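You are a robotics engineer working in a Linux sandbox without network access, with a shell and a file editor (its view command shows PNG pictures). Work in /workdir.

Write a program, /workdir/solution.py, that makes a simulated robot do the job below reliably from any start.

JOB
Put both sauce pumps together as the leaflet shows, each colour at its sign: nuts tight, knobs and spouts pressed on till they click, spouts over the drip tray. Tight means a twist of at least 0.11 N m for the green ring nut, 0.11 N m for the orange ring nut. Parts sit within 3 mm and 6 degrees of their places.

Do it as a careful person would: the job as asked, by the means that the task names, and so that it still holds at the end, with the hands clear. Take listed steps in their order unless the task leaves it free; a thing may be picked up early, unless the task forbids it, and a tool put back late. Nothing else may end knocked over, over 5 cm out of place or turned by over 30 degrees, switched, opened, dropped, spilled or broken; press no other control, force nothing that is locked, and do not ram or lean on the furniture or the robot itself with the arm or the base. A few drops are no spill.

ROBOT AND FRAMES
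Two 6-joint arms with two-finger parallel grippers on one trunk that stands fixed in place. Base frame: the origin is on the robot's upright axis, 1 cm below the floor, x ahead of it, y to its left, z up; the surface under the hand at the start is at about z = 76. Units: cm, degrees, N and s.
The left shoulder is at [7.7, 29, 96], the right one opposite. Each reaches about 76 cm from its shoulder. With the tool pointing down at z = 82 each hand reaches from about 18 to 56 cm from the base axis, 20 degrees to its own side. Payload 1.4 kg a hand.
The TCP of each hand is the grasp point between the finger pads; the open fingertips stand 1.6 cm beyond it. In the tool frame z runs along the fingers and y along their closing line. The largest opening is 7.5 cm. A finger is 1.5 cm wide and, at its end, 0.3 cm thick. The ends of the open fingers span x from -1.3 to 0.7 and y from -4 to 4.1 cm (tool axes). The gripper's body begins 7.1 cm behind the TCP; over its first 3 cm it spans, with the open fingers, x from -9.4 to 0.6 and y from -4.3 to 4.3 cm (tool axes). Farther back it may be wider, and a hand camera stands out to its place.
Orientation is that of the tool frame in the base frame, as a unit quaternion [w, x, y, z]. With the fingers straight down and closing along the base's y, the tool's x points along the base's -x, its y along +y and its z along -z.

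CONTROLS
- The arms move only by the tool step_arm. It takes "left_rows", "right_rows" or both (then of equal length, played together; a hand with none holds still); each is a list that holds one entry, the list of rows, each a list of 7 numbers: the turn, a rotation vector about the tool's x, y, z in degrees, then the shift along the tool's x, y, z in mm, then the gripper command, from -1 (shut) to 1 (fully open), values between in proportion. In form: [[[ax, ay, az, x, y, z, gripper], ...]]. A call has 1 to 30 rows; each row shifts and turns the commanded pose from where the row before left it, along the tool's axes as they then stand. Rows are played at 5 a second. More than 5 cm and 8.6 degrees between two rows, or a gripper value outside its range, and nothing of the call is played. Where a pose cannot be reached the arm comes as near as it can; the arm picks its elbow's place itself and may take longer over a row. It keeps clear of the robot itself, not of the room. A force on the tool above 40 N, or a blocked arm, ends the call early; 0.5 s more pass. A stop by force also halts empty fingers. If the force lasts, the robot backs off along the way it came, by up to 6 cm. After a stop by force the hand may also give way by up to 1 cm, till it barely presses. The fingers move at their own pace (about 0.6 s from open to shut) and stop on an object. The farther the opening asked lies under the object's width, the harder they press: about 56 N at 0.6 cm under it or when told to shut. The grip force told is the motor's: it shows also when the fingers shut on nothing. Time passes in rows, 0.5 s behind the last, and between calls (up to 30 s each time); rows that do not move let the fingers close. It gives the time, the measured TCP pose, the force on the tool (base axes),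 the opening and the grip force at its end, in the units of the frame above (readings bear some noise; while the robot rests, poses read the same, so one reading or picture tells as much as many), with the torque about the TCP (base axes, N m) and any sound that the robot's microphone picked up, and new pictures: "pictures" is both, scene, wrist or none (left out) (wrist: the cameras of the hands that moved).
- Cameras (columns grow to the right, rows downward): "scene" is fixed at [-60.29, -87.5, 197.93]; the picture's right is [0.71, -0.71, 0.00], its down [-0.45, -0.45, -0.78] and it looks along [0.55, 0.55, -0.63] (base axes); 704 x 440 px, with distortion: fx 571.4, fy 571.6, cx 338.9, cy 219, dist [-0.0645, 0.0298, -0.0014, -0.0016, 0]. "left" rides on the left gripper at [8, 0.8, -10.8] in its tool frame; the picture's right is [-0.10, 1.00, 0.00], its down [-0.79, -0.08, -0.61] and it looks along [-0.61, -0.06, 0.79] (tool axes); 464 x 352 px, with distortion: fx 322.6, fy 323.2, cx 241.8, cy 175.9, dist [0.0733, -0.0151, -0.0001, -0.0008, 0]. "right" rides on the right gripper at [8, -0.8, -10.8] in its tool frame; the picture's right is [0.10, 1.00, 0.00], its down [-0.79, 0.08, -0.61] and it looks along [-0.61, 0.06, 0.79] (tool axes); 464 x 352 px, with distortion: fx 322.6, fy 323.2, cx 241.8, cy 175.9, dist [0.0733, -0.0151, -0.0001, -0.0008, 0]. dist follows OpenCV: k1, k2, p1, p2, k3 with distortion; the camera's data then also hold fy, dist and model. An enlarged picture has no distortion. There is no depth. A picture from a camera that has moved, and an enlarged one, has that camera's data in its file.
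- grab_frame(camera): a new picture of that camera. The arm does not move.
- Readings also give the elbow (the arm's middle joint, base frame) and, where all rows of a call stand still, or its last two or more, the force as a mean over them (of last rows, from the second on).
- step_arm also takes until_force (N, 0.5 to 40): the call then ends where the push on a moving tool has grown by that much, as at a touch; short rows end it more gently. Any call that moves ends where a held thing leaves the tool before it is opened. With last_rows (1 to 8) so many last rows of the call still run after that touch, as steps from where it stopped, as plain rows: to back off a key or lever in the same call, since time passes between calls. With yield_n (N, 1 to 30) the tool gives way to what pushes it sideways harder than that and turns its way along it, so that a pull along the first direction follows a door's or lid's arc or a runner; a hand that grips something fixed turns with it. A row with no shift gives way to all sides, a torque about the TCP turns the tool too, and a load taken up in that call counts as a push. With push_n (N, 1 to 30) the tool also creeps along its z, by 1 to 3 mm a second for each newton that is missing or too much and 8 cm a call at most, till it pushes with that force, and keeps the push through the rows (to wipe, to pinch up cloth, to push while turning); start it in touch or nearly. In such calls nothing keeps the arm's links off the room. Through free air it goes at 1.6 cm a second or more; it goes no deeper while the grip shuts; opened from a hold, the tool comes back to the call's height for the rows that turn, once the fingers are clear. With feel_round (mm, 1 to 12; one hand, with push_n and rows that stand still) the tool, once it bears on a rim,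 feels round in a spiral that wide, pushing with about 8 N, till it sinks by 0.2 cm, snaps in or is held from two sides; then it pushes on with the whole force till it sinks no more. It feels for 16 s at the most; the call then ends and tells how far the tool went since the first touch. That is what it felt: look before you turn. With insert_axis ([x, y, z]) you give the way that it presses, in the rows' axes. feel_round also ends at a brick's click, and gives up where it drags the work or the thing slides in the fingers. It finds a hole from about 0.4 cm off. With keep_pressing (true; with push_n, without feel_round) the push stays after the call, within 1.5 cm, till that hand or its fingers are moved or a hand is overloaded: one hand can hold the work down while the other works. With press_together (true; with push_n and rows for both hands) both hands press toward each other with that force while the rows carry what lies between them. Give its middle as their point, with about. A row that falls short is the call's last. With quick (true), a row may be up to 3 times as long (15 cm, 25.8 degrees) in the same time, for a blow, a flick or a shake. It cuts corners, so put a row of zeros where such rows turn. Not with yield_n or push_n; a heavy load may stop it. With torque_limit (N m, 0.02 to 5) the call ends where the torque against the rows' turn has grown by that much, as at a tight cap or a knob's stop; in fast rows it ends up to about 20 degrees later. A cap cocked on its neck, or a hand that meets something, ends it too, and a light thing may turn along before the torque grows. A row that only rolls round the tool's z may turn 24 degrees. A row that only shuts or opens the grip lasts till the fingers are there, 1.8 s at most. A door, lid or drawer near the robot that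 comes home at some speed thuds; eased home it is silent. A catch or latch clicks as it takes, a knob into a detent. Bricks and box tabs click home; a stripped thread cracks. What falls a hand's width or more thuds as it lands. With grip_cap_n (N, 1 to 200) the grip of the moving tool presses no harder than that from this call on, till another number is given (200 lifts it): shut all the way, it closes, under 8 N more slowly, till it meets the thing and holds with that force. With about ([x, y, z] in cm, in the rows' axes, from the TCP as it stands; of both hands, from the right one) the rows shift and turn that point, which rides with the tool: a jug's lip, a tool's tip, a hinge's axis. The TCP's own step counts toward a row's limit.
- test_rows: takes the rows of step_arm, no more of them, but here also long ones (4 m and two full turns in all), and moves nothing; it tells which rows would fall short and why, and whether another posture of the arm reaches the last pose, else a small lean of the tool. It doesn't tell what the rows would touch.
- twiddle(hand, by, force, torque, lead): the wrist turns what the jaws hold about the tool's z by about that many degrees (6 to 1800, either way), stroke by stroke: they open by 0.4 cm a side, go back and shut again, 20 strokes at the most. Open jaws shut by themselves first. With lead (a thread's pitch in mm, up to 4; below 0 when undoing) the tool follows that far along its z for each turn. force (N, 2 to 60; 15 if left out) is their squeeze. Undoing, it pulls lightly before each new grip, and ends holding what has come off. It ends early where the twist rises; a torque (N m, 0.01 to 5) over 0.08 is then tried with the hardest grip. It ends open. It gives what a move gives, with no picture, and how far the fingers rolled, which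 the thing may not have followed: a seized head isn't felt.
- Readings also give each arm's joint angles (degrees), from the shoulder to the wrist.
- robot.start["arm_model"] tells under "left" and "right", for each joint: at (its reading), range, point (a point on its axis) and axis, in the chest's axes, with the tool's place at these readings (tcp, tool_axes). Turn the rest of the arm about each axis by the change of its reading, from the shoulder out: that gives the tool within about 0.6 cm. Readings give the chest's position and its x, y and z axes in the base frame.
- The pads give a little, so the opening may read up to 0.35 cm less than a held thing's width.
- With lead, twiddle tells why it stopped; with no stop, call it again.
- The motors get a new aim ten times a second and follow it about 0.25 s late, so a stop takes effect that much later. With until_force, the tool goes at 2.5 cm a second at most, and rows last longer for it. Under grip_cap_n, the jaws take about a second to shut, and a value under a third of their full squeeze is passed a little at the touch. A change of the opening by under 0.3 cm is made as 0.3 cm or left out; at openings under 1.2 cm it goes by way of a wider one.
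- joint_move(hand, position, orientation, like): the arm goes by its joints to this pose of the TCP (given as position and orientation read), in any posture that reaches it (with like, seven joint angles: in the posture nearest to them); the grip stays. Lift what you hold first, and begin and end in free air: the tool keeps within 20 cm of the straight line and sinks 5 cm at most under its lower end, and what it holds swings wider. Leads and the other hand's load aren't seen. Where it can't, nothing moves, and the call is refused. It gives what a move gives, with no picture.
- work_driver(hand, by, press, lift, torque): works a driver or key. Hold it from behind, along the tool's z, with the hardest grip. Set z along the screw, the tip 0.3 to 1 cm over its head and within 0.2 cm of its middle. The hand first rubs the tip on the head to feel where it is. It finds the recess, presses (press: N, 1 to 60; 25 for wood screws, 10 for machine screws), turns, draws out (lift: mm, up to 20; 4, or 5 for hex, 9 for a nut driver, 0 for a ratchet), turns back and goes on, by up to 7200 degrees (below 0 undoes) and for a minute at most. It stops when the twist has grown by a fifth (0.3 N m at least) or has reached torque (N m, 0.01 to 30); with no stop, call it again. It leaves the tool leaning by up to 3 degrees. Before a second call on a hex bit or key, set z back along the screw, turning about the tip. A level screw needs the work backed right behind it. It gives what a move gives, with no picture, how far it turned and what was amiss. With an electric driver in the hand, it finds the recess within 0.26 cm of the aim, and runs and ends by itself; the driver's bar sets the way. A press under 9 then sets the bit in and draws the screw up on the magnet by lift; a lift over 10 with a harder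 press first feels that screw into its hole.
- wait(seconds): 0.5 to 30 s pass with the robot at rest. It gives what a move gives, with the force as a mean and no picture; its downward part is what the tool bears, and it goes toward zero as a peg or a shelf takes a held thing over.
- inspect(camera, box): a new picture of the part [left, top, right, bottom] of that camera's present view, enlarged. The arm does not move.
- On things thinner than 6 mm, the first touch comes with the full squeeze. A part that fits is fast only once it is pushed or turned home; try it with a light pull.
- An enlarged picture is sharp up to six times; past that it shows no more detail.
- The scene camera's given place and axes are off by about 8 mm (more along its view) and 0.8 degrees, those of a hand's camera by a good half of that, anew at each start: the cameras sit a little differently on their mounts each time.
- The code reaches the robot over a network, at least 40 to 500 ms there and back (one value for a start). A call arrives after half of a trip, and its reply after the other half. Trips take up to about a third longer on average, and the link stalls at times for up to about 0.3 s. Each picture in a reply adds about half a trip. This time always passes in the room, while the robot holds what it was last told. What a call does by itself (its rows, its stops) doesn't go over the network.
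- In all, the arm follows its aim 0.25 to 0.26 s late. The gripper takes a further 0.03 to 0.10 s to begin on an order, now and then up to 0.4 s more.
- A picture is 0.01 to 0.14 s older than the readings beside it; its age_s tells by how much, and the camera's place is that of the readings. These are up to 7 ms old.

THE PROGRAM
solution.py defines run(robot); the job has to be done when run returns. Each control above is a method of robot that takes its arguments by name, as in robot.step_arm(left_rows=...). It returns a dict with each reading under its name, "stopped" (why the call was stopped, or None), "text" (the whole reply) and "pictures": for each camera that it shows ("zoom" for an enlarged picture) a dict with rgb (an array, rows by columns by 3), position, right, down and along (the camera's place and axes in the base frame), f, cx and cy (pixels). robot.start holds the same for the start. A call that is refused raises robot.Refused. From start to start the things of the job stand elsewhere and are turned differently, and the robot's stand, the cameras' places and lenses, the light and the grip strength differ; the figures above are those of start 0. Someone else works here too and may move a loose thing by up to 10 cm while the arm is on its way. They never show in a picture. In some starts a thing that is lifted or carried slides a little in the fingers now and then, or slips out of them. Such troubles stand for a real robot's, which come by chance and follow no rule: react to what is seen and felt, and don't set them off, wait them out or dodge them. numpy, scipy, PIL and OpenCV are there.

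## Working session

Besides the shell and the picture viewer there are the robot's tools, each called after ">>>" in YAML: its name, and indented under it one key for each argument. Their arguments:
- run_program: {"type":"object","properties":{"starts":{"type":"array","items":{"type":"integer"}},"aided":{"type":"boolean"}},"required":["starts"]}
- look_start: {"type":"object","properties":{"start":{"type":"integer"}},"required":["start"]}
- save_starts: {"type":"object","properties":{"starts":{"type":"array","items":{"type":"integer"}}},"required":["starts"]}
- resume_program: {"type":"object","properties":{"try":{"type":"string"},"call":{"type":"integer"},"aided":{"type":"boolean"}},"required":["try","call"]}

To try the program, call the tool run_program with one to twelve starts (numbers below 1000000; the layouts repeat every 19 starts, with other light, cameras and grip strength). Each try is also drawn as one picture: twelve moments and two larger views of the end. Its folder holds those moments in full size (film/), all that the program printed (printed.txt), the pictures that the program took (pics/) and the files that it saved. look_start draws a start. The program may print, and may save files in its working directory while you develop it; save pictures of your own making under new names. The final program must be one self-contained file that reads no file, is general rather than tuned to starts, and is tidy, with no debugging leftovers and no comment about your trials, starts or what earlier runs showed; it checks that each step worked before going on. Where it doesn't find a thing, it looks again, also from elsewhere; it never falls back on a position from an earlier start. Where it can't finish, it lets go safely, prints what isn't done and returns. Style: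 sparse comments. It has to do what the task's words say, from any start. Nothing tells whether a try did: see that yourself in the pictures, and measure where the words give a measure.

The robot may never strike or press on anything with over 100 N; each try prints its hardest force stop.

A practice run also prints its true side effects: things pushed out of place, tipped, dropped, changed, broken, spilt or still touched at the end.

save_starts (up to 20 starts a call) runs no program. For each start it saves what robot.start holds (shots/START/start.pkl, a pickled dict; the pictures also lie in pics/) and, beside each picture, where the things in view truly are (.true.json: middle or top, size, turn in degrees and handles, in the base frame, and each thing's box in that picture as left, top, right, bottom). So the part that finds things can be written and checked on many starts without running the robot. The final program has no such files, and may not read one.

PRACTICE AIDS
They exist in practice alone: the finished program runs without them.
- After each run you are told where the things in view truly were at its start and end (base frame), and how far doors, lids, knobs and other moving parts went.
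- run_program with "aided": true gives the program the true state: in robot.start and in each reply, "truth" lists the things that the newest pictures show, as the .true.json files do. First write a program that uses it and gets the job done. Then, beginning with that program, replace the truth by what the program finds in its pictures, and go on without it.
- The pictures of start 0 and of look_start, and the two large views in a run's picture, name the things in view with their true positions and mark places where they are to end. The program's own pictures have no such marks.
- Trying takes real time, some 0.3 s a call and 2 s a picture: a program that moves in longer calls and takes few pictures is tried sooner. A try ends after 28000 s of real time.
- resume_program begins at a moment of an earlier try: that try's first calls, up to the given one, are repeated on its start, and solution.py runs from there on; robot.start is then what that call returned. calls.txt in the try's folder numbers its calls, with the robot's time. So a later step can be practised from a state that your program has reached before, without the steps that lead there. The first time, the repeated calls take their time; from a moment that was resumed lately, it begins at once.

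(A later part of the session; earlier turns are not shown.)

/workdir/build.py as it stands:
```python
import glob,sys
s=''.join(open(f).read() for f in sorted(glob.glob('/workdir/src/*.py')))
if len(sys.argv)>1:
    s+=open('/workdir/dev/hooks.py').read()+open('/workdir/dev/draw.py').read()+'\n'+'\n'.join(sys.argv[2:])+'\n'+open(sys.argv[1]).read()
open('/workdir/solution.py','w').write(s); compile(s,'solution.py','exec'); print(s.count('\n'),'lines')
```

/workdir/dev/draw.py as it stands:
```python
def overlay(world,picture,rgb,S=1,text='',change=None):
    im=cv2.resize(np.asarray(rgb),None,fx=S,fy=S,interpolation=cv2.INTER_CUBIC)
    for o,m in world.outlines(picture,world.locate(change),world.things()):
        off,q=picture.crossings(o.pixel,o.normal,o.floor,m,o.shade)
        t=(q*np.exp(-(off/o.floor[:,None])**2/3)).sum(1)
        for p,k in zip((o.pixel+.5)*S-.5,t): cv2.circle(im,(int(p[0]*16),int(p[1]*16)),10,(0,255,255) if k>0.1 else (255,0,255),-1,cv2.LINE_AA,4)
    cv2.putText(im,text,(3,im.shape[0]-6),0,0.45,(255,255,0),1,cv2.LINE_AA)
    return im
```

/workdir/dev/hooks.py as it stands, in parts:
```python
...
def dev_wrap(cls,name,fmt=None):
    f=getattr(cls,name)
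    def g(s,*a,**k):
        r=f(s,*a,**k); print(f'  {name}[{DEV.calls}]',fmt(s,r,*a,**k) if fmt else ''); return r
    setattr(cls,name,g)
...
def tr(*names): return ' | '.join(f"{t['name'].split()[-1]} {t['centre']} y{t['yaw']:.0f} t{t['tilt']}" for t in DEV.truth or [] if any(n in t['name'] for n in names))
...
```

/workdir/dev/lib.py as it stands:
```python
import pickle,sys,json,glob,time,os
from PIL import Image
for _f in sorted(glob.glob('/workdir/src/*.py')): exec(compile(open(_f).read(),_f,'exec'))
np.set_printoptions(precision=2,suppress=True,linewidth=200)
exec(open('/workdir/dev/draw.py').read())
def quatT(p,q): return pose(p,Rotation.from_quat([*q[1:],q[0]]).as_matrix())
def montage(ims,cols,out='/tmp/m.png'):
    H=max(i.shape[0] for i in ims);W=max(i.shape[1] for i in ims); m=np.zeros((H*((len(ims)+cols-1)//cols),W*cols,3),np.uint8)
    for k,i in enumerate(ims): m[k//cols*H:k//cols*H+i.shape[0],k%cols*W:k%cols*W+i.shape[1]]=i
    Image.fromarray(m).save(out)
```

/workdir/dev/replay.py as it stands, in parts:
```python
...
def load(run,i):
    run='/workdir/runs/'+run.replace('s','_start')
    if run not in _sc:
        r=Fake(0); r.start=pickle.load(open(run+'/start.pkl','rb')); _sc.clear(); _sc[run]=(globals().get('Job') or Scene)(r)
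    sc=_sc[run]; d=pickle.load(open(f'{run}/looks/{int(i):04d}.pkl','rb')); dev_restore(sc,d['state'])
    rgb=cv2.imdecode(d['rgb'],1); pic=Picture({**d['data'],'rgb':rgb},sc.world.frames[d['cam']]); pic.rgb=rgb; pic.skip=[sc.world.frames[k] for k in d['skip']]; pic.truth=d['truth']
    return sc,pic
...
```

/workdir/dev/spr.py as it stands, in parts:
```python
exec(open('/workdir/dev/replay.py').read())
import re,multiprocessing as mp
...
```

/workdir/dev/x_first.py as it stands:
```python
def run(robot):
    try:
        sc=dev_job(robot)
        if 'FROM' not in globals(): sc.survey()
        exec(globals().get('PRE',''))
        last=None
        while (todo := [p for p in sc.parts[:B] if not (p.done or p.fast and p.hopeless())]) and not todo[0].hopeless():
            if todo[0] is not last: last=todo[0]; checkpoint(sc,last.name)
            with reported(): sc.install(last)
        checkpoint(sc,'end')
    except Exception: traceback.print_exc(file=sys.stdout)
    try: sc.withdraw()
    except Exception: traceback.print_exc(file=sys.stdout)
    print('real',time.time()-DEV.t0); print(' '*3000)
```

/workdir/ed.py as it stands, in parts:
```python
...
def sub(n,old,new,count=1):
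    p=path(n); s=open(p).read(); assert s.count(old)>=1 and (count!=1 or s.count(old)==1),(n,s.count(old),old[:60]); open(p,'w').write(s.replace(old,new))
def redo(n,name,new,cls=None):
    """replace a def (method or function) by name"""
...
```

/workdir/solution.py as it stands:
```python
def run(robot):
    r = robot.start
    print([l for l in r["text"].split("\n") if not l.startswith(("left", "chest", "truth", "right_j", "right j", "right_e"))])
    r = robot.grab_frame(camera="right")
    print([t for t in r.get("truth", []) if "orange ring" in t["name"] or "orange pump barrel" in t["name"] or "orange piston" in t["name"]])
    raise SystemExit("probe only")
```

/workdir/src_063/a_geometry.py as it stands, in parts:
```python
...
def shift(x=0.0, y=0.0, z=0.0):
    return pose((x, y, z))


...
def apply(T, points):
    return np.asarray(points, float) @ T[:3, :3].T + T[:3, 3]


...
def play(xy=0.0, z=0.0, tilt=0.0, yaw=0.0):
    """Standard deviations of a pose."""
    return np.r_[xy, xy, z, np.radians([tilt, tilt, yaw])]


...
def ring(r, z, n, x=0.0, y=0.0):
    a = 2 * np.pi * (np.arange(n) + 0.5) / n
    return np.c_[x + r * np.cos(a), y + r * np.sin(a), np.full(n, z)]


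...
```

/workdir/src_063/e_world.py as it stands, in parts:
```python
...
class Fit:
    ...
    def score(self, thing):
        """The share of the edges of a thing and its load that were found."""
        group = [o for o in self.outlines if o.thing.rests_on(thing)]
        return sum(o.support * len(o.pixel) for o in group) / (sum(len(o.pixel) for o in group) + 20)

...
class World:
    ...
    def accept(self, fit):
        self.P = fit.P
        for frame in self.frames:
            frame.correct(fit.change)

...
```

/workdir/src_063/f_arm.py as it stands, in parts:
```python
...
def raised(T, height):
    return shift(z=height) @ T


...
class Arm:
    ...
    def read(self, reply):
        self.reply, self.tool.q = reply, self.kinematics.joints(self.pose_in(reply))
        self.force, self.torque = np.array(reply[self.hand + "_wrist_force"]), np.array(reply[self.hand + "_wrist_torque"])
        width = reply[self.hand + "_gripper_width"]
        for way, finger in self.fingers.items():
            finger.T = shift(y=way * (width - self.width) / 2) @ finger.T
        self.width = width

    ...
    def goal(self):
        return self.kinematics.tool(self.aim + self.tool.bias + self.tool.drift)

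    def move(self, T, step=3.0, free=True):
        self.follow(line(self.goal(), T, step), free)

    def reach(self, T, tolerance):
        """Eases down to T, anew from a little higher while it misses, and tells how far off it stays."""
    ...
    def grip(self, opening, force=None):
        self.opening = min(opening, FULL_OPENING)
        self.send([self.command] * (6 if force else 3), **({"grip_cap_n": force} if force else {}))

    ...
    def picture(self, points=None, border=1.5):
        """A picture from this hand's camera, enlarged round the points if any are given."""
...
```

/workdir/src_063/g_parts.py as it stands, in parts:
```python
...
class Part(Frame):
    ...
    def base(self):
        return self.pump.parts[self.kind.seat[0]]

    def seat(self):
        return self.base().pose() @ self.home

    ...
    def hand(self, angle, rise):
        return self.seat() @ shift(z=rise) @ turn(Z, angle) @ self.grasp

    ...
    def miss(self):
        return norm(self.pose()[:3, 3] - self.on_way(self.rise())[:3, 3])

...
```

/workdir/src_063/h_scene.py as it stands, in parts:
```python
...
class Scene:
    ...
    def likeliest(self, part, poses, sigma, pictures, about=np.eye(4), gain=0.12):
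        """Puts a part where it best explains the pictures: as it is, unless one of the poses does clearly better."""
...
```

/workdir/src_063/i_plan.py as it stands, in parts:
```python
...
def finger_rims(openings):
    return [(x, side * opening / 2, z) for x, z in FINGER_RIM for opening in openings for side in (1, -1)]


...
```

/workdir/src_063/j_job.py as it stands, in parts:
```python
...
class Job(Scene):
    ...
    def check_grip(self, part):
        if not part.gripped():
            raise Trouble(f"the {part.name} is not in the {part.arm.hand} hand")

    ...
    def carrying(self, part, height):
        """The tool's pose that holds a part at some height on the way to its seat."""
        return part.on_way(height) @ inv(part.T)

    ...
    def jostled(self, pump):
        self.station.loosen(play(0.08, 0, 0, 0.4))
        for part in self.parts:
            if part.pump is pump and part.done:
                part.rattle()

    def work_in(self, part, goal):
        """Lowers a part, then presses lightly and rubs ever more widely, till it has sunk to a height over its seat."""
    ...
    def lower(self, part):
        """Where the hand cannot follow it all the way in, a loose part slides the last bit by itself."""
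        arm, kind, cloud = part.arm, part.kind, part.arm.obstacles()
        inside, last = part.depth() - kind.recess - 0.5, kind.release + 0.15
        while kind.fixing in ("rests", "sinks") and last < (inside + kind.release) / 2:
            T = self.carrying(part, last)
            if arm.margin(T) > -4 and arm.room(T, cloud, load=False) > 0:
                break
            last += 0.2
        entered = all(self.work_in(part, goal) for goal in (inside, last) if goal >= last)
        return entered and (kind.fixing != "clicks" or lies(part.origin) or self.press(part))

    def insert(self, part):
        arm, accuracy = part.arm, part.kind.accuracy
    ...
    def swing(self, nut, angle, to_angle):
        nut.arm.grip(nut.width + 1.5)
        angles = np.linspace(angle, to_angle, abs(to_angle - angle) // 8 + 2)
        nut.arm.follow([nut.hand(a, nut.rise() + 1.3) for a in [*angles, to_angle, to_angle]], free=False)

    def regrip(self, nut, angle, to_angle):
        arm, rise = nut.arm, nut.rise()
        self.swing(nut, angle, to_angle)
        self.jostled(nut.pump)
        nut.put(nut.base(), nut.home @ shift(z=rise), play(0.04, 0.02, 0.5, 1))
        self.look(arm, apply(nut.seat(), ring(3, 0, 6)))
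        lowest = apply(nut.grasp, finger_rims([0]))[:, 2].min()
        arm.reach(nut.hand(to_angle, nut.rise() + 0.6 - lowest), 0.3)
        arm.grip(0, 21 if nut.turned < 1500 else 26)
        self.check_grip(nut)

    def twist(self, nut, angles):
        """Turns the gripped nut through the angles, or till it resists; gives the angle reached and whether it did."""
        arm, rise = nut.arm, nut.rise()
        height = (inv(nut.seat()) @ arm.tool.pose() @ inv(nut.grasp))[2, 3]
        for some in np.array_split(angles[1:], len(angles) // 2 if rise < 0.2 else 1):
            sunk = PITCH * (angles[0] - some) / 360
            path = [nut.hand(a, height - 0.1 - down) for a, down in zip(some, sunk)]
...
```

```bash
cd /workdir && cp solution_final_064.py solution.py; for d in runs/063_* runs/059_* runs/055_*; do for c in green orange; do echo -n "${d#runs/} $c: "; awk "/^== $c nut/{f=1;next} /^==/{f=0} f" $d/printed.txt | grep -E "work_in|stroke|twist\[|Trouble" | sed -E 's/ *work_in\[[0-9]+\] (True|False) rise ([-0-9.]+) goal ([0-9.]+) miss ([0-9.]+)/W\2m\4/; s/ *twist\[[0-9]+\] [-0-9]+ (T|F)[a-z]+ rise ([-0-9.]+).*/\1\2/; s/ *stroke\[[0-9]+\]//' | tr '\n' ' '; echo; done; done; grep -n "def likeliest" -A22 src/h_scene.py; grep -n "def look" -A12 src/h_scene.py; grep -n "def move" -A14 src/f_arm.py; grep -n "def settle" -A22 src/f_arm.py; grep -n "def reach" -A16 src/f_arm.py; grep -n "def bear" -A14 src/f_arm.py; grep -n "def strain" -A8 src/f_arm.py
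```

```text
063_start57 green: W4.30m0.14 W0.93m0.11  [ 80 -72] F0.82 F0.69 F0.56 F0.43 F0.30 F0.17 F0.05 T0.01 T0.00 
063_start57 orange: W4.32m0.08 W0.93m0.17  [ 72 -88] F0.82 F0.68 F0.55 F0.41 F0.28 F0.14 T0.02 T0.00 
063_start59 green: W4.39m0.38 W0.89m0.17  [ 48 -56] F0.86 F0.77 F0.68 F0.59 F0.50 F0.42 F0.33 F0.25 F0.16 F0.07 T0.01 T0.00 
063_start59 orange: W4.25m0.07 W0.97m0.16  [ 40 -56] F0.87 F0.78 F0.70 F0.62 F0.54 F0.46 F0.38 F0.29 F0.21 F0.13 F0.05 T0.01 T0.00 
063_start60 green: W4.26m0.06 W0.91m0.02  [ -72 -112] F0.91 F0.87 F0.84 F0.80 F0.77 F0.73 F0.70 F0.66 F0.63 F0.59 F0.56 F0.52 F0.48 F0.45 F0.42 F0.38 F0.35 F0.32 F0.28 F0.25 F0.21 F0.18 F0.14 F0.11 F0.08 F0.04 F0.01 T0.00 T0.00 
063_start60 orange: W4.15m0.16 W0.91m0.19  [ 40 -40] F0.88 F0.81 F0.74 F0.67 F0.60 F0.52 F0.45 F0.38 F0.32 F0.25 F0.18 F0.12 F0.06 T0.00 T0.00 
063_start62 green: W4.18m0.11 W1.01m0.01  [ 32 -40] F0.88 F0.82 F0.75 F0.68 F0.62 F0.56 F0.49 F0.43 F0.38 F0.32 F0.26 F0.20 F0.14 F0.08 F0.02 T0.00 T0.00 
063_start62 orange: W4.52m0.10 W0.97m0.03  [ 40 -40] F0.88 F0.81 F0.73 F0.66 F0.59 F0.51 F0.45 F0.38 F0.32 F0.25 F0.18 F0.12 F0.06 T0.01 T0.00 
063_start64 green: W3.95m0.29 W1.16m0.32 W4.98m0.48 W4.23m0.09 W0.81m0.04  [ 40 -32] F0.88 F0.82 F0.77 F0.70 F0.64 F0.58 F0.52 F0.46 F0.40 F0.34 F0.28 F0.21 F0.15 F0.09 F0.03 T0.03 T0.02 
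063_start64 orange: W3.00m0.29 W0.83m0.15  [ 40 -48] F0.87 F0.79 F0.71 F0.63 F0.56 F0.49 F0.41 F0.34 F0.26 F0.19 F0.12 F0.05 T0.00 T0.00 
063_start69 green: W4.39m0.07 W0.91m0.01  [ 48 -56] F0.86 F0.77 F0.68 F0.59 F0.50 F0.46 F0.41 F0.35 F0.31 F0.27 F0.14 T0.06 T0.02 
063_start69 orange: W4.35m0.47 W0.87m0.13  [ 24 -24] F0.89 F0.84 F0.78 F0.74 F0.71 F0.67 F0.63 F0.60 F0.55 F0.51 F0.48 F0.44 F0.40 F0.35 F0.31 F0.27 F0.23 F0.19 F0.16 F0.12 F0.08 F0.04 F0.00 T0.00 T0.00 
063_start70 green: W4.17m0.12 W1.09m0.41  [ 56 -56] F0.84 F0.75 F0.65 F0.55 F0.45 F0.35 F0.27 F0.18 F0.09 T0.00 T0.00 
063_start70 orange: W4.09m0.12 W0.90m0.04  [ 40 -48] F0.87 F0.79 F0.71 F0.63 F0.55 F0.48 F0.40 F0.33 F0.26 F0.19 F0.12 F0.05 T0.01 T0.00 
063_start73 green: W3.13m0.28 W1.07m0.12  [ 40 -32] F0.90 F0.83 F0.77 F0.70 F0.64 F0.57 F0.51 F0.45 F0.39 F0.33 F0.26 F0.20 F0.14 F0.08 F0.03 T0.01 T0.00 
063_start73 orange: W4.53m0.03 W0.88m0.12  [ 32 -40] F0.89 F0.82 F0.75 F0.68 F0.62 F0.56 F0.51 F0.44 F0.38 F0.32 F0.26 F0.20 F0.15 F0.09 F0.03 T0.00 T0.00 
059_start16 green: W4.39m0.08 W0.84m0.07  [ 40 -24] F0.89 F0.83 F0.77 F0.72 F0.66 F0.60 F0.54 F0.49 F0.44 F0.39 F0.33 F0.28 F0.22 F0.17 F0.13 F0.08 F0.03 T0.02 T0.00 
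059_start16 orange: W4.53m0.20 W0.83m0.10  [ 48 -48] F0.87 F0.77 F0.69 F0.60 F0.52 F0.44 F0.36 F0.28 F0.20 F0.12 F0.05 T0.01 T0.00 
059_start17 green: W4.34m0.17 W0.86m0.13  [ 80 -80] F0.82 F0.68 F0.54 F0.41 F0.27 F0.13 T0.01 T0.00 
059_start17 orange: W4.29m0.17 W0.82m0.21  [ 48 -48] F0.87 F0.78 F0.69 F0.60 F0.52 F0.44 F0.36 F0.28 F0.20 F0.12 F0.04 T0.00 T0.00 
059_start48 green: W4.35m0.06 W0.89m0.05  [ 72 -80] F0.82 F0.69 F0.56 F0.43 F0.31 F0.18 F0.05 T0.02 T0.00 
059_start48 orange: W4.21m0.17 W1.07m0.25  [ 80 -80] F0.82 F0.68 F0.55 Trouble: the orange nut is not in the right hand. Trouble: the right arm fell short. Trouble: the right arm fell short. Trouble: the right arm fell short.  [ 56 -64] Trouble: the right arm fell short.  [ 56 -64] F0.41 F0.32 F0.22 F0.12 F0.03 T0.00 T0.00 
059_start49 green: W4.12m0.03 W0.88m0.07  [ 56 -64] F0.85 F0.75 F0.64 F0.54 F0.44 F0.33 F0.23 F0.13 F0.02 T0.01 T0.00 
059_start49 orange: W3.99m0.28 W0.91m0.03  [ 48 -32] F0.89 F0.81 F0.74 F0.67 F0.59 F0.52 F0.45 F0.38 F0.32 F0.26 F0.19 F0.13 F0.06 T0.01 T0.00 
055_start12 green: W4.13m0.09 W0.89m0.05  [ 48 -56] F0.86 F0.78 F0.69 F0.60 F0.51 F0.42 F0.33 F0.24 F0.16 F0.07 T0.02 T0.00 
055_start12 orange: W4.31m0.13 W0.89m0.28  [ 24 -24] F0.89 F0.84 F0.80 F0.76 F0.71 F0.67 F0.63 F0.59 F0.56 F0.51 F0.47 F0.43 F0.39 F0.34 F0.31 F0.27 F0.23 F0.19 F0.15 F0.10 F0.07 F0.02 F0.00 T0.00 T0.00 
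055_start13 green: W4.14m0.03 W1.04m0.12  [ 64 -64] F0.84 F0.73 F0.62 F0.51 F0.40 F0.29 F0.18 F0.07 Trouble: stopped in row 1 (left hand): the held thing left the tool; the commanded pose is now the measured one.  [ 64 -56] T0.04 Trouble: stopped in row 2 (left hand): the held thing left the tool; the commanded pose is now the measured one.  [ 64 -56] Trouble: stopped in row 2 (left hand): the held thing left the tool; the commanded pose is now the measured one.  [ 64 -64] Trouble: stopped in row 1 (left hand): the held thing left the tool; the commanded pose is now the measured one.  [ 64 -64] T0.00 
055_start13 orange: W4.28m0.20 W0.87m0.30  [ 40 -48] F0.87 F0.80 F0.72 F0.64 F0.57 F0.49 F0.41 F0.34 F0.27 F0.19 F0.12 F0.05 T0.02 T0.00 
055_start14 green: W4.28m0.08 W0.86m0.18  [ 72 -88] F0.81 F0.68 F0.54 F0.40 F0.27 F0.13 T0.01 Trouble: stopped in row 2 (left hand): the held thing left the tool; the commanded pose is now the measured one.  [ 72 -80] T0.00 
055_start14 orange: W4.05m0.09 W0.91m0.11  [ 64 -80] F0.83 F0.71 F0.59 F0.47 F0.35 F0.23 F0.11 T0.01 T0.00 
055_start15 green: W4.12m0.20 W0.96m0.07  [ 48 -56] F0.86 F0.77 F0.68 F0.59 F0.50 F0.41 F0.32 F0.24 F0.15 F0.06 T0.01 T0.00 
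055_start15 orange: W4.30m0.06 W0.76m0.23  [ 32 -24] F0.88 F0.83 F0.78 F0.73 F0.68 F0.64 F0.59 F0.55 F0.50 F0.45 F0.40 F0.35 F0.30 F0.25 F0.21 F0.17 F0.13 F0.08 F0.03 T0.00 T0.00 
49:    def likeliest(self, part, poses, sigma, pictures, about=np.eye(4), gain=0.12):
50-        """Puts a part where it best explains the pictures: as it is, unless one of the poses does clearly better."""
51-        best = self.world.fit(pictures), part.T, self.world.P.copy()
52-        score = best[0].score(part) + gain
53-        for T in poses if score < 0.72 else ():
54-            part.put(part.parent, T, sigma, about)
55-            fit = self.world.fit(pictures)
56-            if fit.score(part) > score:
57-                best, score = (fit, T, self.world.P.copy()), fit.score(part)
58-            if score > 0.72:
59-                break
60-        fit, part.T, self.world.P = best
61-        return fit
62-
63-    def face(self, arm, target, swing=0, lean=5, distance=32, row=0.42):
64-        arm.travel(arm.viewpoint(target, distance, arm.heading(target) + arm.side * swing, lean, row))
65-
66-    def sight_fingers(self, arm, tray):
67-        """Finds how the camera sits on its hand, from the fingertips seen against the tray."""
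68-        skip = [thing for thing in self.world.things() if thing.parent is not arm.tool]
69-        arm.opening, arm.sighted = 5.0, True
70-        for x, swing in ((-6, 0), (-8, 25), (-3, -25)):
71-            self.face(arm, apply(tray.pose(), (x, 0, 0)), swing, 0, 30, 0.85)
30:    def look(self, arm, points=None, group=None):
31-        fit = self.fit(arm.picture(points), group)
32-        self.world.accept(fit)
33-        return fit
34-
35-    def sees(self, arm, part, border=2.5):
36-        fit = self.fit(arm.picture(part.points(), border))
37-        if fit.proof(part) > (SEEN / 2 if part.faint else SEEN):
38-            self.world.accept(fit)
39-            return fit
40-        return None
41-
42-    def finds(self, arm, part):
101:    def move(self, T, step=3.0, free=True):
102-        self.follow(line(self.goal(), T, step), free)
103-
104-    def reach(self, T, tolerance):
105-        """Eases down to T, anew from a little higher while it misses, and tells how far off it stays."""
106-        back = between(T, self.goal())
107-        for attempt in range(4):
108-            self.follow([nudged(T, back * s * s) for s in np.linspace(1, 0, int(3 * norm(back[:3])) + 4)])
109-            back, miss = between(T, raised(T, 1.2)), norm((self.tool.pose() - T) @ PAD[:, 3])
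110-            if miss < tolerance * (1 + 0.25 * attempt) or self.force[2] > 6:
111-                break
112-        return miss
113-
114-    def settle(self, T, tolerance, point=(0, 0, 1)):
115-        """Eases down to T with every joint already sliding the way it must go on down."""
114:    def settle(self, T, tolerance, point=(0, 0, 1)):
115-        """Eases down to T with every joint already sliding the way it must go on down."""
116-        q, above = self.tool.joints(T), self.tool.joints(raised(T, 1.2))
117-        start = above - np.where(q - above > -1e-3, RUN_UP, -RUN_UP)
118-        for attempt in range(4):
119-            self.run([self.tool.joints(raised(self.goal(), 0.8)), start] + [q + (start - q) * s * s for s in np.linspace(1, 0, 11)])
120-            error = apply(self.tool.pose(), point) - apply(T, point)
121-            if norm(error * [1, 1, 0.4]) < tolerance * (1 + 0.2 * attempt):
122-                return
123-
124-    def grip(self, opening, force=None):
125-        self.opening = min(opening, FULL_OPENING)
126-        self.send([self.command] * (6 if force else 3), **({"grip_cap_n": force} if force else {}))
127-
128-    def strain(self, T, point, force, twist=0.0):
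129-        """How far the joints must be led past T to push down at a point and twist about the vertical."""
130-        J = self.kinematics.jacobian(self.kinematics.joints(T), pose(point))
131-        return np.array([0, 0, -force / 100, 0, 0, twist]) @ J / STIFFNESS
132-
133-    def bear(self, T, point, force, radius=0.0, twist=0.0):
134-        """Presses straight down at a point of the hand at T, rubbing round and twisting about it if asked."""
135-        circle = ring(radius, 0, 8)
136-        rub = [*circle, *(k * circle[i] for i in (0, 2) for k in (1, 0.3, -0.3, -1))] if radius else []
104:    def reach(self, T, tolerance):
105-        """Eases down to T, anew from a little higher while it misses, and tells how far off it stays."""
106-        back = between(T, self.goal())
107-        for attempt in range(4):
108-            self.follow([nudged(T, back * s * s) for s in np.linspace(1, 0, int(3 * norm(back[:3])) + 4)])
109-            back, miss = between(T, raised(T, 1.2)), norm((self.tool.pose() - T) @ PAD[:, 3])
110-            if miss < tolerance * (1 + 0.25 * attempt) or self.force[2] > 6:
111-                break
112-        return miss
113-
114-    def settle(self, T, tolerance, point=(0, 0, 1)):
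115-        """Eases down to T with every joint already sliding the way it must go on down."""
116-        q, above = self.tool.joints(T), self.tool.joints(raised(T, 1.2))
117-        start = above - np.where(q - above > -1e-3, RUN_UP, -RUN_UP)
118-        for attempt in range(4):
119-            self.run([self.tool.joints(raised(self.goal(), 0.8)), start] + [q + (start - q) * s * s for s in np.linspace(1, 0, 11)])
120-            error = apply(self.tool.pose(), point) - apply(T, point)
133:    def bear(self, T, point, force, radius=0.0, twist=0.0):
134-        """Presses straight down at a point of the hand at T, rubbing round and twisting about it if asked."""
135-        circle = ring(radius, 0, 8)
136-        rub = [*circle, *(k * circle[i] for i in (0, 2) for k in (1, 0.3, -0.3, -1))] if radius else []
137-        path = [pose(point + step) @ turn(Z, twist * np.sin(1.2 * i)) @ pose(-point) @ T for i, step in enumerate(rub)]
138-        self.run([self.tool.joints(P) for P in [T] * 2 + path + [T] * 2], False, self.strain(T, point, force))
139-
140-    def margin(self, T):
141-        return self.kinematics.margin(self.tool.joints(T))
142-
143-    def clears_trunk(self, path, spare):
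144-        """Near the trunk or far across it, the robot is asked whether the hand could pass a little closer still."""
145-        def doubtful(T):
146-            return self.kinematics.clearance(T) < near or self.side * self.heading(T[:3, 3]) < across
147-
128:    def strain(self, T, point, force, twist=0.0):
129-        """How far the joints must be led past T to push down at a point and twist about the vertical."""
130-        J = self.kinematics.jacobian(self.kinematics.joints(T), pose(point))
131-        return np.array([0, 0, -force / 100, 0, 0, twist]) @ J / STIFFNESS
132-
133-    def bear(self, T, point, force, radius=0.0, twist=0.0):
134-        """Presses straight down at a point of the hand at T, rubbing round and twisting about it if asked."""
135-        circle = ring(radius, 0, 8)
136-        rub = [*circle, *(k * circle[i] for i in (0, 2) for k in (1, 0.3, -0.3, -1))] if radius else []
```

```bash
cd /workdir && cat dev/replay.py | head -40; cat ed.py; sed -n 1,48p src/h_scene.py; awk '/^== green nut/{f=1} /^== orange nut/{f=0} f' runs/063_start70/printed.txt | cut -c1-190 | sed -n 20,62p; grep "^==" runs/063_start70/printed.txt | grep -E "nut|collar"; nproc
```

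```text
exec(open('/workdir/dev/lib.py').read()); exec(open('/workdir/dev/fake.py').read())
_h=open('/workdir/dev/hooks.py').read()
class DEV: calls=0
exec(_h[_h.index('def dev_state'):_h.index('_pi=Picture')]); exec(_h[_h.index('def short'):_h.index('_acc=')]); exec(_h[_h.index('def pp('):_h.index('def dev_wrap')])
_sc={}
def load(run,i):
    run='/workdir/runs/'+run.replace('s','_start')
    if run not in _sc:
        r=Fake(0); r.start=pickle.load(open(run+'/start.pkl','rb')); _sc.clear(); _sc[run]=(globals().get('Job') or Scene)(r)
    sc=_sc[run]; d=pickle.load(open(f'{run}/looks/{int(i):04d}.pkl','rb')); dev_restore(sc,d['state'])
    rgb=cv2.imdecode(d['rgb'],1); pic=Picture({**d['data'],'rgb':rgb},sc.world.frames[d['cam']]); pic.rgb=rgb; pic.skip=[sc.world.frames[k] for k in d['skip']]; pic.truth=d['truth']
    return sc,pic
def looks(run): return sorted(int(f[-8:-4]) for f in glob.glob('/workdir/runs/'+run.replace('s','_start')+'/looks/*.pkl'))
def loadcp(run,i):
    sc,_=load(run,looks(run)[0]); dev_restore(sc,pickle.load(open('/workdir/runs/'+run.replace('s','_start')+f'/cp/{i:04d}.pkl','rb'))['state']); return sc
def why(sc,arm,T,opening=None,ignore=()):
    return {th.name:round(float(r),2) for th in sc.world.things() if not th.rests_on(arm.tool) and th not in ignore for r in [arm.room(T,apply(th.pose(),th.shape.cloud),opening)] if r<0.7}
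# usage inside python: from ed import sub; sub('f_arm', old, new)
import glob
def path(n): 
    g=glob.glob(f'/workdir/src/{n}*.py') or glob.glob(f'/workdir/dev/{n}*.py'); assert len(g)==1,g; return g[0]
def sub(n,old,new,count=1):
    p=path(n); s=open(p).read(); assert s.count(old)>=1 and (count!=1 or s.count(old)==1),(n,s.count(old),old[:60]); open(p,'w').write(s.replace(old,new))
def redo(n,name,new,cls=None):
    """replace a def (method or function) by name"""
    import ast
    p=path(n); s=open(p).read(); t=ast.parse(s); L=s.split('\n')
    scope=[c for c in t.body if isinstance(c,ast.ClassDef) and c.name==cls][0] if cls else t
    f=[x for x in ast.walk(scope) if isinstance(x,(ast.FunctionDef,ast.ClassDef)) and x.name==name]; assert len(f)==1,(name,len(f)); f=f[0]
    a=min([f.lineno]+[d.lineno for d in f.decorator_list])-1
    L[a:f.end_lineno+(0 if new.strip() else 1)]=new.strip('\n').split('\n') if new.strip() else []; open(p,'w').write('\n'.join(L))


# ---------------------------------------------------------------- finding things

GLIMPSED, SEEN, SURE = 0.3, 0.44, 0.6


def disc(centre, radius, step):
    offsets = np.mgrid[-radius:radius:step, -radius:radius:step].reshape(2, -1).T
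    return centre[:2] + offsets[norm(offsets) < radius]


class Scene:
    def __init__(self, robot):
        self.world = World()
        self.arms = [Arm(robot, self.world, hand) for hand in SIDE]
        self.arms[0].partner, self.arms[1].partner = self.arms[::-1]
        layout = Frame(self.world, "layout", self.world.table, shift(44, 3), play(10, 0, 0, 7))
        self.station = Frame(self.world, "station", layout, shift(), play(2, 0, 0, 3), station_shape())
        self.stand = Frame(self.world, "leaflet stand", layout, shift(), play(), stand_shape())
        self.station.lost = True
        self.pumps = [Pump("green", GREEN, self.arms[0], layout, self.station),
                      Pump("orange", ORANGE, self.arms[1], layout, self.station)]
        self.parts = [pump.parts[kind.name] for kind in KINDS for pump in self.pumps]

    def fit(self, picture, group=None, change=None):
        others = [thing for thing in self.world.things() if not thing.rests_on(picture.camera.parent)]
        return self.world.fit([picture], [thing for thing in others if group and not thing.rests_on(group)], change)

    def look(self, arm, points=None, group=None):
        fit = self.fit(arm.picture(points), group)
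        self.world.accept(fit)
        return fit

    def sees(self, arm, part, border=2.5):
        fit = self.fit(arm.picture(part.points(), border))
        if fit.proof(part) > (SEEN / 2 if part.faint else SEEN):
            self.world.accept(fit)
            return fit
        return None

    def finds(self, arm, part):
        fit = self.fit(arm.picture(part.points(), 2.5))
        belief = self.world.belief(fit, part)
        if belief > SEEN:
            self.world.accept(fit)
        return belief * (belief > SEEN)

  sight[507] green nut 0.68 off [-0.48 -0.12  7.29] yaw -0.1 tilt 1.1 pad [0.06 0.01 1.19] lean 24.2
  settle[509] err [ 0.01 -0.01  0.05] F [ 0.2 -0.7  0.5]
  likeliest[511] green nut score 0.69 proof 0.77 station 0.72
   look 510 l x1.9 lfing:77 lfing:77 stat:67 glid:85 gbarr:80 gpist:75 gnut:80 ojar:51 olid:80 obarr:28
   look 511 r x4.9 gtray:82 gpist:76 gnut:67
  sight[511] green nut 0.69 off [0.07 0.07 6.96] yaw 0.1 tilt 0.1 pad [0.06 0.01 1.19] lean 24.0
  move[512] left err [-0.12 -0.01 -0.03] F [ 3.7 -1.5  1. ] M [0.01 0.06 0.02]
  work_in[512] True rise 4.17 goal 4.59 miss 0.12
  move[513] left err [ 0.24 -0.25  0.5 ] F [-1.4  0.9  2.8] M [ 0.04  0.07 -0.03]
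  bear[514] (1.8, 0, 0) d [ 0.29 -0.26  0.56] F [0.2 0.1 5.4] M [ 0.05  0.2  -0.01]
  bear[515] (1.8, 0.2, 0.0) d [ 0.28 -0.22  0.54] F [ 1.6 -1.1  4.6] M [0.05 0.11 0.03]
  bear[516] (1.8, 0.35, 0.0) d [ 0.35 -0.22  0.59] F [ 0.5 -0.8  4.3] M [0.05 0.12 0.03]
  work_in[516] True rise 1.09 goal 1.10 miss 0.41
  travel[517] right to [ 28. -34. 102.] err [ 0.13 -0.05  0.11] q [-11. -11.  15.  73.   1. -12.]
  stroke[517] [ 56 -56]
  grip[518] left (5.45,) width 5.42 F [ 0.4 -1.5  0.9] grip 0.1
   look 520 l x2.2 lfing:77 lfing:66 stat:71 gjar:71 glid:79 gbarr:74 gpist:61 gnut:72
  reach[521] left err [ 0.12 -0.18  0.15] F [ 3.4 -0.9  0.4]
  grip[522] left (0, 21) width 3.94 F [ 3.3 -0.3  1. ] grip 19.3
  move[524] left err [0.16 0.01 0.22] F [ 0.  -1.2  0.1] M [-0.02  0.03  0.04]
  twist[524] -56 False rise 0.84 
  grip[525] left (5.45,) width 5.42 F [-2.8  0.9 -1.1] grip 0.1
   look 527 l x2.2 lfing:77 lfing:70 stat:68 gtray:60 gjar:70 glid:79 gbarr:73 gpist:53 gnut:75
  reach[528] left err [ 0.02 -0.12  0.06] F [ 0.9 -0.6 -0.5]
  grip[529] left (0, 21) width 3.86 F [ 1.3 -0.8  0.5] grip 19.9
  move[531] left err [0.18 0.19 0.15] F [-2.6  1.3  0.4] M [-0.01 -0.03  0.03]
  twist[531] -56 False rise 0.75 
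  grip[532] left (5.45,) width 5.47 F [-3.4  1.1 -1.6] grip 0.0
   look 534 l x2.2 lfing:77 lfing:69 stat:69 gtray:63 gjar:71 glid:80 gbarr:77 gpist:62 gnut:76
  reach[535] left err [-0.06  0.03 -0.19] F [0.5 0.  0.6]
  grip[536] left (0, 21) width 3.84 F [0.7 0.3 0.5] grip 18.4
  move[538] left err [0.31 0.08 0.21] F [-3.5  0.7  0.2] M [ 0.   -0.03  0.03]
  twist[538] -56 False rise 0.65 
  grip[539] left (5.45,) width 5.45 F [-0.4 -0.6  1. ] grip 0.1
   look 541 l x2.2 lfing:80 lfing:72 stat:70 gtray:63 gjar:63 glid:80 gbarr:76 gpist:57 gnut:75
  reach[542] left err [ 0.07 -0.   -0.02] F [ 2.6 -2.   0.4]
  grip[543] left (0, 21) width 3.94 F [-0.2 -0.4 -0.4] grip 18.7
  move[545] left err [0.22 0.03 0.2 ] F [ 0.8 -0.7  0.5] M [-0.03  0.04  0.05]
  twist[545] -56 False rise 0.55 
  grip[546] left (5.45,) width 5.42 F [ 1.  -0.1  0.2] grip 0.1
   look 548 l x2.2 lfing:80 lfing:68 stat:70 gtray:67 gjar:60 glid:81 gbarr:79 gpist:67 gnut:75
  reach[549] left err [ 0.06 -0.02  0.05] F [ 1.8 -1.1  0.8]
  grip[550] left (0, 21) width 3.91 F [ 1.1  0.  -0.4] grip 19.0
== green nut @call 493 t=1136 real=1499
== orange nut @call 618 t=1417 real=2055
== green collar @call 766 t=1733 real=2715
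== orange collar @call 796 t=1812 real=2825
2
```

```bash
cd /workdir && cat > dev/nutlook.py <<'E'
exec(open('/workdir/dev/replay.py').read())
import re,sys
for run in sys.argv[1:]:
    txt=open('/workdir/runs/'+run.replace('s','_start')+'/printed.txt').read()
    for k,c in enumerate(('green','orange')):
        seg=txt.split(f'== {c} nut')[1].split('\n==')[0]; seg=seg[seg.index('stroke['):]
        ids=[int(x) for x in re.findall(r'look (\d+) [lr] x[^\n]*\n  reach',seg)]
        out=[]
        for i in ids[:3]+ids[-2:]:
            sc,pic=load(run,i); nut=sc.parts[12+k]; was=nut.rise(); res=[]
            P=sc.world.P.copy()
            for rise in (was if was>0.4 else 0.85,0):
                sc.world.P=P.copy(); nut.put(nut.base(),nut.home@shift(z=rise),play(0.04,0.02,0.5,1))
                f=sc.world.fit([pic]); res.append((f.score(nut),f.score(nut.base())))
            out.append(f'{was:.2f}: up {res[0][0]:.2f}/{res[0][1]:.2f} down {res[1][0]:.2f}/{res[1][1]:.2f}')
        print(run,c[0],' | '.join(out),flush=True)
E
(python3 dev/nutlook.py 063s57 063s59 063s60 063s62 059s16 059s17 > /tmp/a.txt 2>&1 & python3 dev/nutlook.py 063s64 063s69 063s70 063s73 059s48 059s49 > /tmp/b.txt 2>&1; wait); cat /tmp/a.txt /tmp/b.txt
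```

```text
063s57 g 0.95: up 0.75/0.77 down 0.45/0.57 | 0.82: up 0.74/0.77 down 0.47/0.58 | 0.69: up 0.74/0.77 down 0.57/0.62 | 0.05: up 0.54/0.56 down 0.74/0.77 | 0.01: up 0.31/0.46 down 0.74/0.77
063s57 o 0.95: up 0.65/0.63 down 0.40/0.47 | 0.82: up 0.65/0.64 down 0.38/0.46 | 0.68: up 0.64/0.64 down 0.51/0.55 | 0.14: up 0.32/0.41 down 0.64/0.63 | 0.02: up 0.33/0.40 down 0.63/0.63
063s59 g 0.95: up 0.64/0.70 down 0.42/0.51 | 0.86: up 0.64/0.70 down 0.38/0.48 | 0.77: up 0.68/0.73 down 0.45/0.54 | 0.07: up 0.29/0.45 down 0.66/0.70 | 0.01: up 0.32/0.42 down 0.67/0.70
063s59 o 0.95: up 0.63/0.64 down 0.39/0.45 | 0.87: up 0.61/0.63 down 0.38/0.45 | 0.78: up 0.61/0.63 down 0.40/0.48 | 0.05: up 0.31/0.39 down 0.63/0.63 | 0.01: up 0.30/0.38 down 0.60/0.64
063s60 g 0.95: up 0.65/0.70 down 0.47/0.54 | 0.91: up 0.67/0.70 down 0.45/0.54 | 0.87: up 0.66/0.69 down 0.49/0.58 | 0.01: up 0.52/0.57 down 0.67/0.72 | 0.00: up 0.39/0.52 down 0.70/0.72
063s60 o 0.95: up 0.62/0.66 down 0.39/0.44 | 0.88: up 0.60/0.64 down 0.28/0.39 | 0.81: up 0.62/0.65 down 0.30/0.38 | 0.06: up 0.19/0.38 down 0.62/0.65 | 0.00: up 0.17/0.37 down 0.63/0.67
063s62 g 0.95: up 0.65/0.71 down 0.35/0.46 | 0.88: up 0.68/0.71 down 0.30/0.49 | 0.82: up 0.70/0.74 down 0.30/0.49 | 0.02: up 0.13/0.37 down 0.67/0.72 | 0.00: up 0.12/0.37 down 0.66/0.72
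063s62 o 0.95: up 0.63/0.67 down 0.29/0.43 | 0.88: up 0.64/0.67 down 0.39/0.45 | 0.81: up 0.64/0.68 down 0.39/0.47 | 0.06: up 0.18/0.36 down 0.64/0.67 | 0.01: up 0.17/0.37 down 0.65/0.68
059s16 g 0.95: up 0.71/0.73 down 0.47/0.55 | 0.89: up 0.69/0.70 down 0.37/0.46 | 0.83: up 0.67/0.71 down 0.33/0.47 | 0.03: up 0.17/0.35 down 0.66/0.68 | 0.02: up 0.27/0.41 down 0.68/0.70
059s16 o 0.95: up 0.64/0.66 down 0.34/0.46 | 0.87: up 0.67/0.69 down 0.39/0.42 | 0.77: up 0.67/0.70 down 0.36/0.39 | 0.05: up 0.23/0.35 down 0.68/0.70 | 0.01: up 0.23/0.39 down 0.65/0.69
059s17 g 0.95: up 0.68/0.72 down 0.42/0.55 | 0.82: up 0.71/0.75 down 0.50/0.60 | 0.68: up 0.69/0.72 down 0.60/0.59 | 0.13: up 0.42/0.49 down 0.68/0.73 | 0.01: up 0.28/0.41 down 0.69/0.71
059s17 o 0.95: up 0.62/0.68 down 0.34/0.44 | 0.87: up 0.63/0.67 down 0.39/0.45 | 0.78: up 0.61/0.65 down 0.39/0.43 | 0.04: up 0.23/0.37 down 0.65/0.69 | 0.00: up 0.15/0.34 down 0.64/0.67
063s64 g 0.95: up 0.67/0.69 down 0.39/0.39 | 0.88: up 0.71/0.71 down 0.33/0.42 | 0.82: up 0.66/0.69 down 0.33/0.42 | 0.03: up 0.16/0.35 down 0.66/0.68 | 0.03: up 0.19/0.37 down 0.67/0.68
063s64 o 0.95: up 0.66/0.68 down 0.36/0.46 | 0.87: up 0.65/0.69 down 0.29/0.44 | 0.79: up 0.64/0.68 down 0.37/0.47 | 0.05: up 0.29/0.43 down 0.64/0.67 | 0.00: up 0.23/0.40 down 0.67/0.70
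063s69 g 0.95: up 0.68/0.73 down 0.41/0.53 | 0.86: up 0.68/0.73 down 0.42/0.53 | 0.77: up 0.69/0.74 down 0.44/0.53 | 0.14: up 0.71/0.65 down 0.71/0.74 | 0.06: up 0.29/0.43 down 0.70/0.74
063s69 o 0.95: up 0.62/0.68 down 0.27/0.45 | 0.89: up 0.62/0.68 down 0.30/0.47 | 0.84: up 0.60/0.65 down 0.18/0.37 | 0.00: up 0.09/0.33 down 0.66/0.68 | 0.00: up 0.09/0.34 down 0.66/0.69
063s70 g 0.95: up 0.65/0.68 down 0.41/0.41 | 0.84: up 0.68/0.69 down 0.46/0.55 | 0.75: up 0.69/0.72 down 0.46/0.56 | 0.09: up 0.61/0.57 down 0.68/0.72 | 0.00: up 0.28/0.43 down 0.70/0.73
063s70 o 0.95: up 0.64/0.67 down 0.33/0.38 | 0.87: up 0.63/0.65 down 0.34/0.39 | 0.79: up 0.64/0.67 down 0.35/0.42 | 0.05: up 0.18/0.36 down 0.62/0.65 | 0.01: up 0.16/0.36 down 0.62/0.65
063s73 g 0.95: up 0.66/0.64 down 0.43/0.48 | 0.90: up 0.68/0.70 down 0.36/0.48 | 0.83: up 0.63/0.65 down 0.37/0.47 | 0.03: up 0.14/0.35 down 0.64/0.67 | 0.01: up 0.17/0.34 down 0.67/0.69
063s73 o 0.95: up 0.65/0.67 down 0.29/0.42 | 0.89: up 0.63/0.67 down 0.35/0.45 | 0.82: up 0.60/0.65 down 0.32/0.44 | 0.03: up 0.26/0.37 down 0.65/0.67 | 0.00: up 0.18/0.36 down 0.66/0.68
059s48 g 0.95: up 0.70/0.74 down 0.51/0.54 | 0.82: up 0.74/0.77 down 0.49/0.56 | 0.69: up 0.70/0.73 down 0.47/0.54 | 0.05: up 0.43/0.49 down 0.71/0.74 | 0.02: up 0.32/0.46 down 0.71/0.74
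059s48 o 0.95: up 0.67/0.66 down 0.50/0.53 | 0.82: up 0.66/0.66 down 0.41/0.48 | 0.68: up 0.68/0.68 down 0.54/0.56 | 0.03: up 0.35/0.43 down 0.68/0.69 | 0.00: up 0.34/0.37 down 0.67/0.68
059s49 g 0.95: up 0.65/0.72 down 0.38/0.47 | 0.85: up 0.65/0.71 down 0.39/0.47 | 0.75: up 0.69/0.73 down 0.43/0.48 | 0.02: up 0.28/0.44 down 0.66/0.71 | 0.01: up 0.32/0.42 down 0.68/0.73
059s49 o 0.95: up 0.62/0.68 down 0.27/0.44 | 0.89: up 0.63/0.67 down 0.31/0.36 | 0.81: up 0.62/0.68 down 0.37/0.46 | 0.06: up 0.19/0.39 down 0.60/0.65 | 0.01: up 0.19/0.39 down 0.63/0.68
```

```bash
cd /workdir && cat > e.py <<'E'
from ed import *
redo('j_job','regrip','''
    def regrip(self, nut, angle, to_angle):
        arm, rise, doubt = nut.arm, nut.rise(), play(0.04, 0.02, 0.5, 1)
        self.swing(nut, angle, to_angle)
        self.jostled(nut.pump)
        nut.put(nut.base(), nut.home @ shift(z=rise), doubt)
        heights = [nut.home @ shift(z=z) for z in (0, 0.85) if abs(z - rise) > 0.45]
        self.world.accept(self.likeliest(nut, heights, doubt, [arm.picture(apply(nut.seat(), ring(3, 0, 6)))]))
        lowest = apply(nut.grasp, finger_rims([0]))[:, 2].min()
        arm.reach(nut.hand(to_angle, nut.rise() + 0.6 - lowest), 0.3)
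        arm.grip(0, 21 if nut.turned < 1500 else 26)
        self.check_grip(nut)
        if nut.rise() < rise - 0.4:
            # it has dropped past the start of the thread, and is lifted back to it
            arm.move(raised(arm.goal(), 1.2), 0.1, free=False)
            nut.T, nut.turned = nut.home @ shift(z=nut.kind.release), 0
''','Job')
sub('j_job','''        entered = all(self.work_in(part, goal) for goal in (inside, last) if goal >= last)
''','''        entered = all(self.work_in(part, goal) for goal in (inside, last) if goal >= last)
        if entered and kind.fixing == "screws" and part.rise() > last - 0.1:
            self.work_in(part, last - 0.1)    # it may still rest on the barrel's rim
''')
E
python3 e.py
cat > dev/x_rim.py <<'E'
_wi=Job.work_in
def wi(s,part,goal):
    if part.kind.name!='nut' or goal>1.5: return _wi(s,part,goal)
    if goal<1.05: return True
    off=shift(*OFF[part.pump.name=='orange'])
    for h in (1.9,1.6,0.7): part.arm.move(off@s.carrying(part,h),0.3,free=False)
    part.arm.picture(); print('RIM',part.rise(),part.miss(),tr(part.pump.name+' ring',part.pump.name+' pump barrel'))
    return True
Job.work_in=wi
dev_wrap(Job,'regrip',lambda s,r,n,*a:f'rise {n.rise():.2f} '+tr(n.pump.name+' ring',n.pump.name+' pump barrel'))
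E
cat dev/x_first.py >> dev/x_rim.py
python3 build.py dev/x_rim.py 'A,B=0,14' 'FROM="063s70",493' 'OFF=(0.45,-0.3),(0,0.55)'
```

```text
2346 lines
```

>>> resume_program:
  try: "063_start70"
  call: 493
  aided: true

```text
start 70: the simulator could not run this start; take another
```

```bash
cd /workdir; d=$(ls -td runs/* | head -1); echo $d; grep -E "RIM|^==|regrip|twist\[|Trouble|likeliest|Mz|crack|stopped" $d/printed.txt | cut -c1-170
```

```text
runs/071_start93
```

```bash
cd /workdir && grep -H "^== green nut" runs/063_*/printed.txt; n=$(grep "^== green nut" runs/063_start57/printed.txt | awk '{print $5}'); python3 build.py dev/x_rim.py 'A,B=0,14' "FROM=\"063s57\",$n" 'OFF=(0.45,-0.3),(0,0.55)'
```

```text
runs/063_start57/printed.txt:== green nut @call 370 t=764 real=1094
runs/063_start59/printed.txt:== green nut @call 440 t=888 real=1190
runs/063_start60/printed.txt:== green nut @call 543 t=1041 real=1371
runs/063_start62/printed.txt:== green nut @call 416 t=930 real=1236
runs/063_start64/printed.txt:== green nut @call 445 t=1007 real=1339
runs/063_start69/printed.txt:== green nut @call 366 t=797 real=1080
runs/063_start70/printed.txt:== green nut @call 493 t=1136 real=1499
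runs/063_start73/printed.txt:== green nut @call 424 t=901 real=1255
2346 lines
```

>>> resume_program:
  try: "063_start57"
  call: 370
  aided: true

```text
start 57: the program ran to its end; ended at 1224 s after 226 calls; force stops 0; side effects: none; picture: runs/073_start57/film.png
truly, at the start (base frame, cm): sauce station middle [35.5, 2.5, 77.5], turned -94.0 degrees; sauce jar middle [46.8, 19.9, 80.0], turned -92.0 degrees; green jar lid middle [47.1, 30.4, 77.1], turned -92.0 degrees; green pump barrel middle [34.7, 18.3, 80.6], turned -92.0 degrees; valve ball middle [27.9, 15.5, 76.5], turned 8.0 degrees; pump spring middle [25.9, 23.6, 77.7], turned -92.0 degrees; green piston middle [35.0, 25.1, 80.0], turned -92.0 degrees; portion collar middle [26.1, 29.1, 76.5], turned -92.0 degrees; sauce jar middle [45.6, -15.4, 80.0], turned -92.0 degrees; orange jar lid middle [45.2, -25.9, 77.1], turned -92.0 degrees; orange pump barrel middle [33.6, -13.0, 80.6], turned -92.0 degrees; valve ball middle [27.2, -11.5, 76.5], turned 23.0 degrees; pump spring middle [24.5, -17.7, 77.7], turned -92.0 degrees; orange piston middle [33.4, -19.8, 80.0], turned -92.0 degrees; portion collar middle [24.3, -23.2, 76.5], turned -92.0 degrees; green ring nut middle [26.3, 35.1, 76.6], turned -92.0 degrees
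truly, at the end (base frame, cm): sauce station middle [35.5, 2.5, 77.5], turned -94.0 degrees; sauce jar middle [39.2, 7.1, 80.3], turned -95.0 degrees; green jar lid middle [39.2, 7.1, 85.2], turned -95.0 degrees; green pump barrel middle [41.4, 6.9, 82.4], turned -97.0 degrees; valve ball middle [41.3, 6.9, 78.8], turned 89.0 degrees; pump spring middle [41.4, 6.9, 81.8], turned -115.0 degrees; green piston middle [41.4, 6.8, 88.1], turned -116.0 degrees; portion collar middle [26.1, 29.2, 76.5], turned -92.0 degrees; sauce jar middle [38.6, -2.5, 80.3], turned -95.0 degrees; orange jar lid middle [38.6, -2.5, 85.2], turned -95.0 degrees; orange pump barrel middle [40.8, -2.7, 82.4], turned -97.0 degrees; orange piston middle [40.8, -2.7, 88.1], turned -72.0 degrees; portion collar middle [24.3, -23.2, 76.5], turned -92.0 degrees; green ring nut middle [41.4, 6.9, 86.9], turned 159.0 degrees; green pump knob middle [31.6, 30.5, 77.0], turned -92.0 degrees; green spout middle [35.2, 35.5, 78.9], turned -92.0 degrees
```

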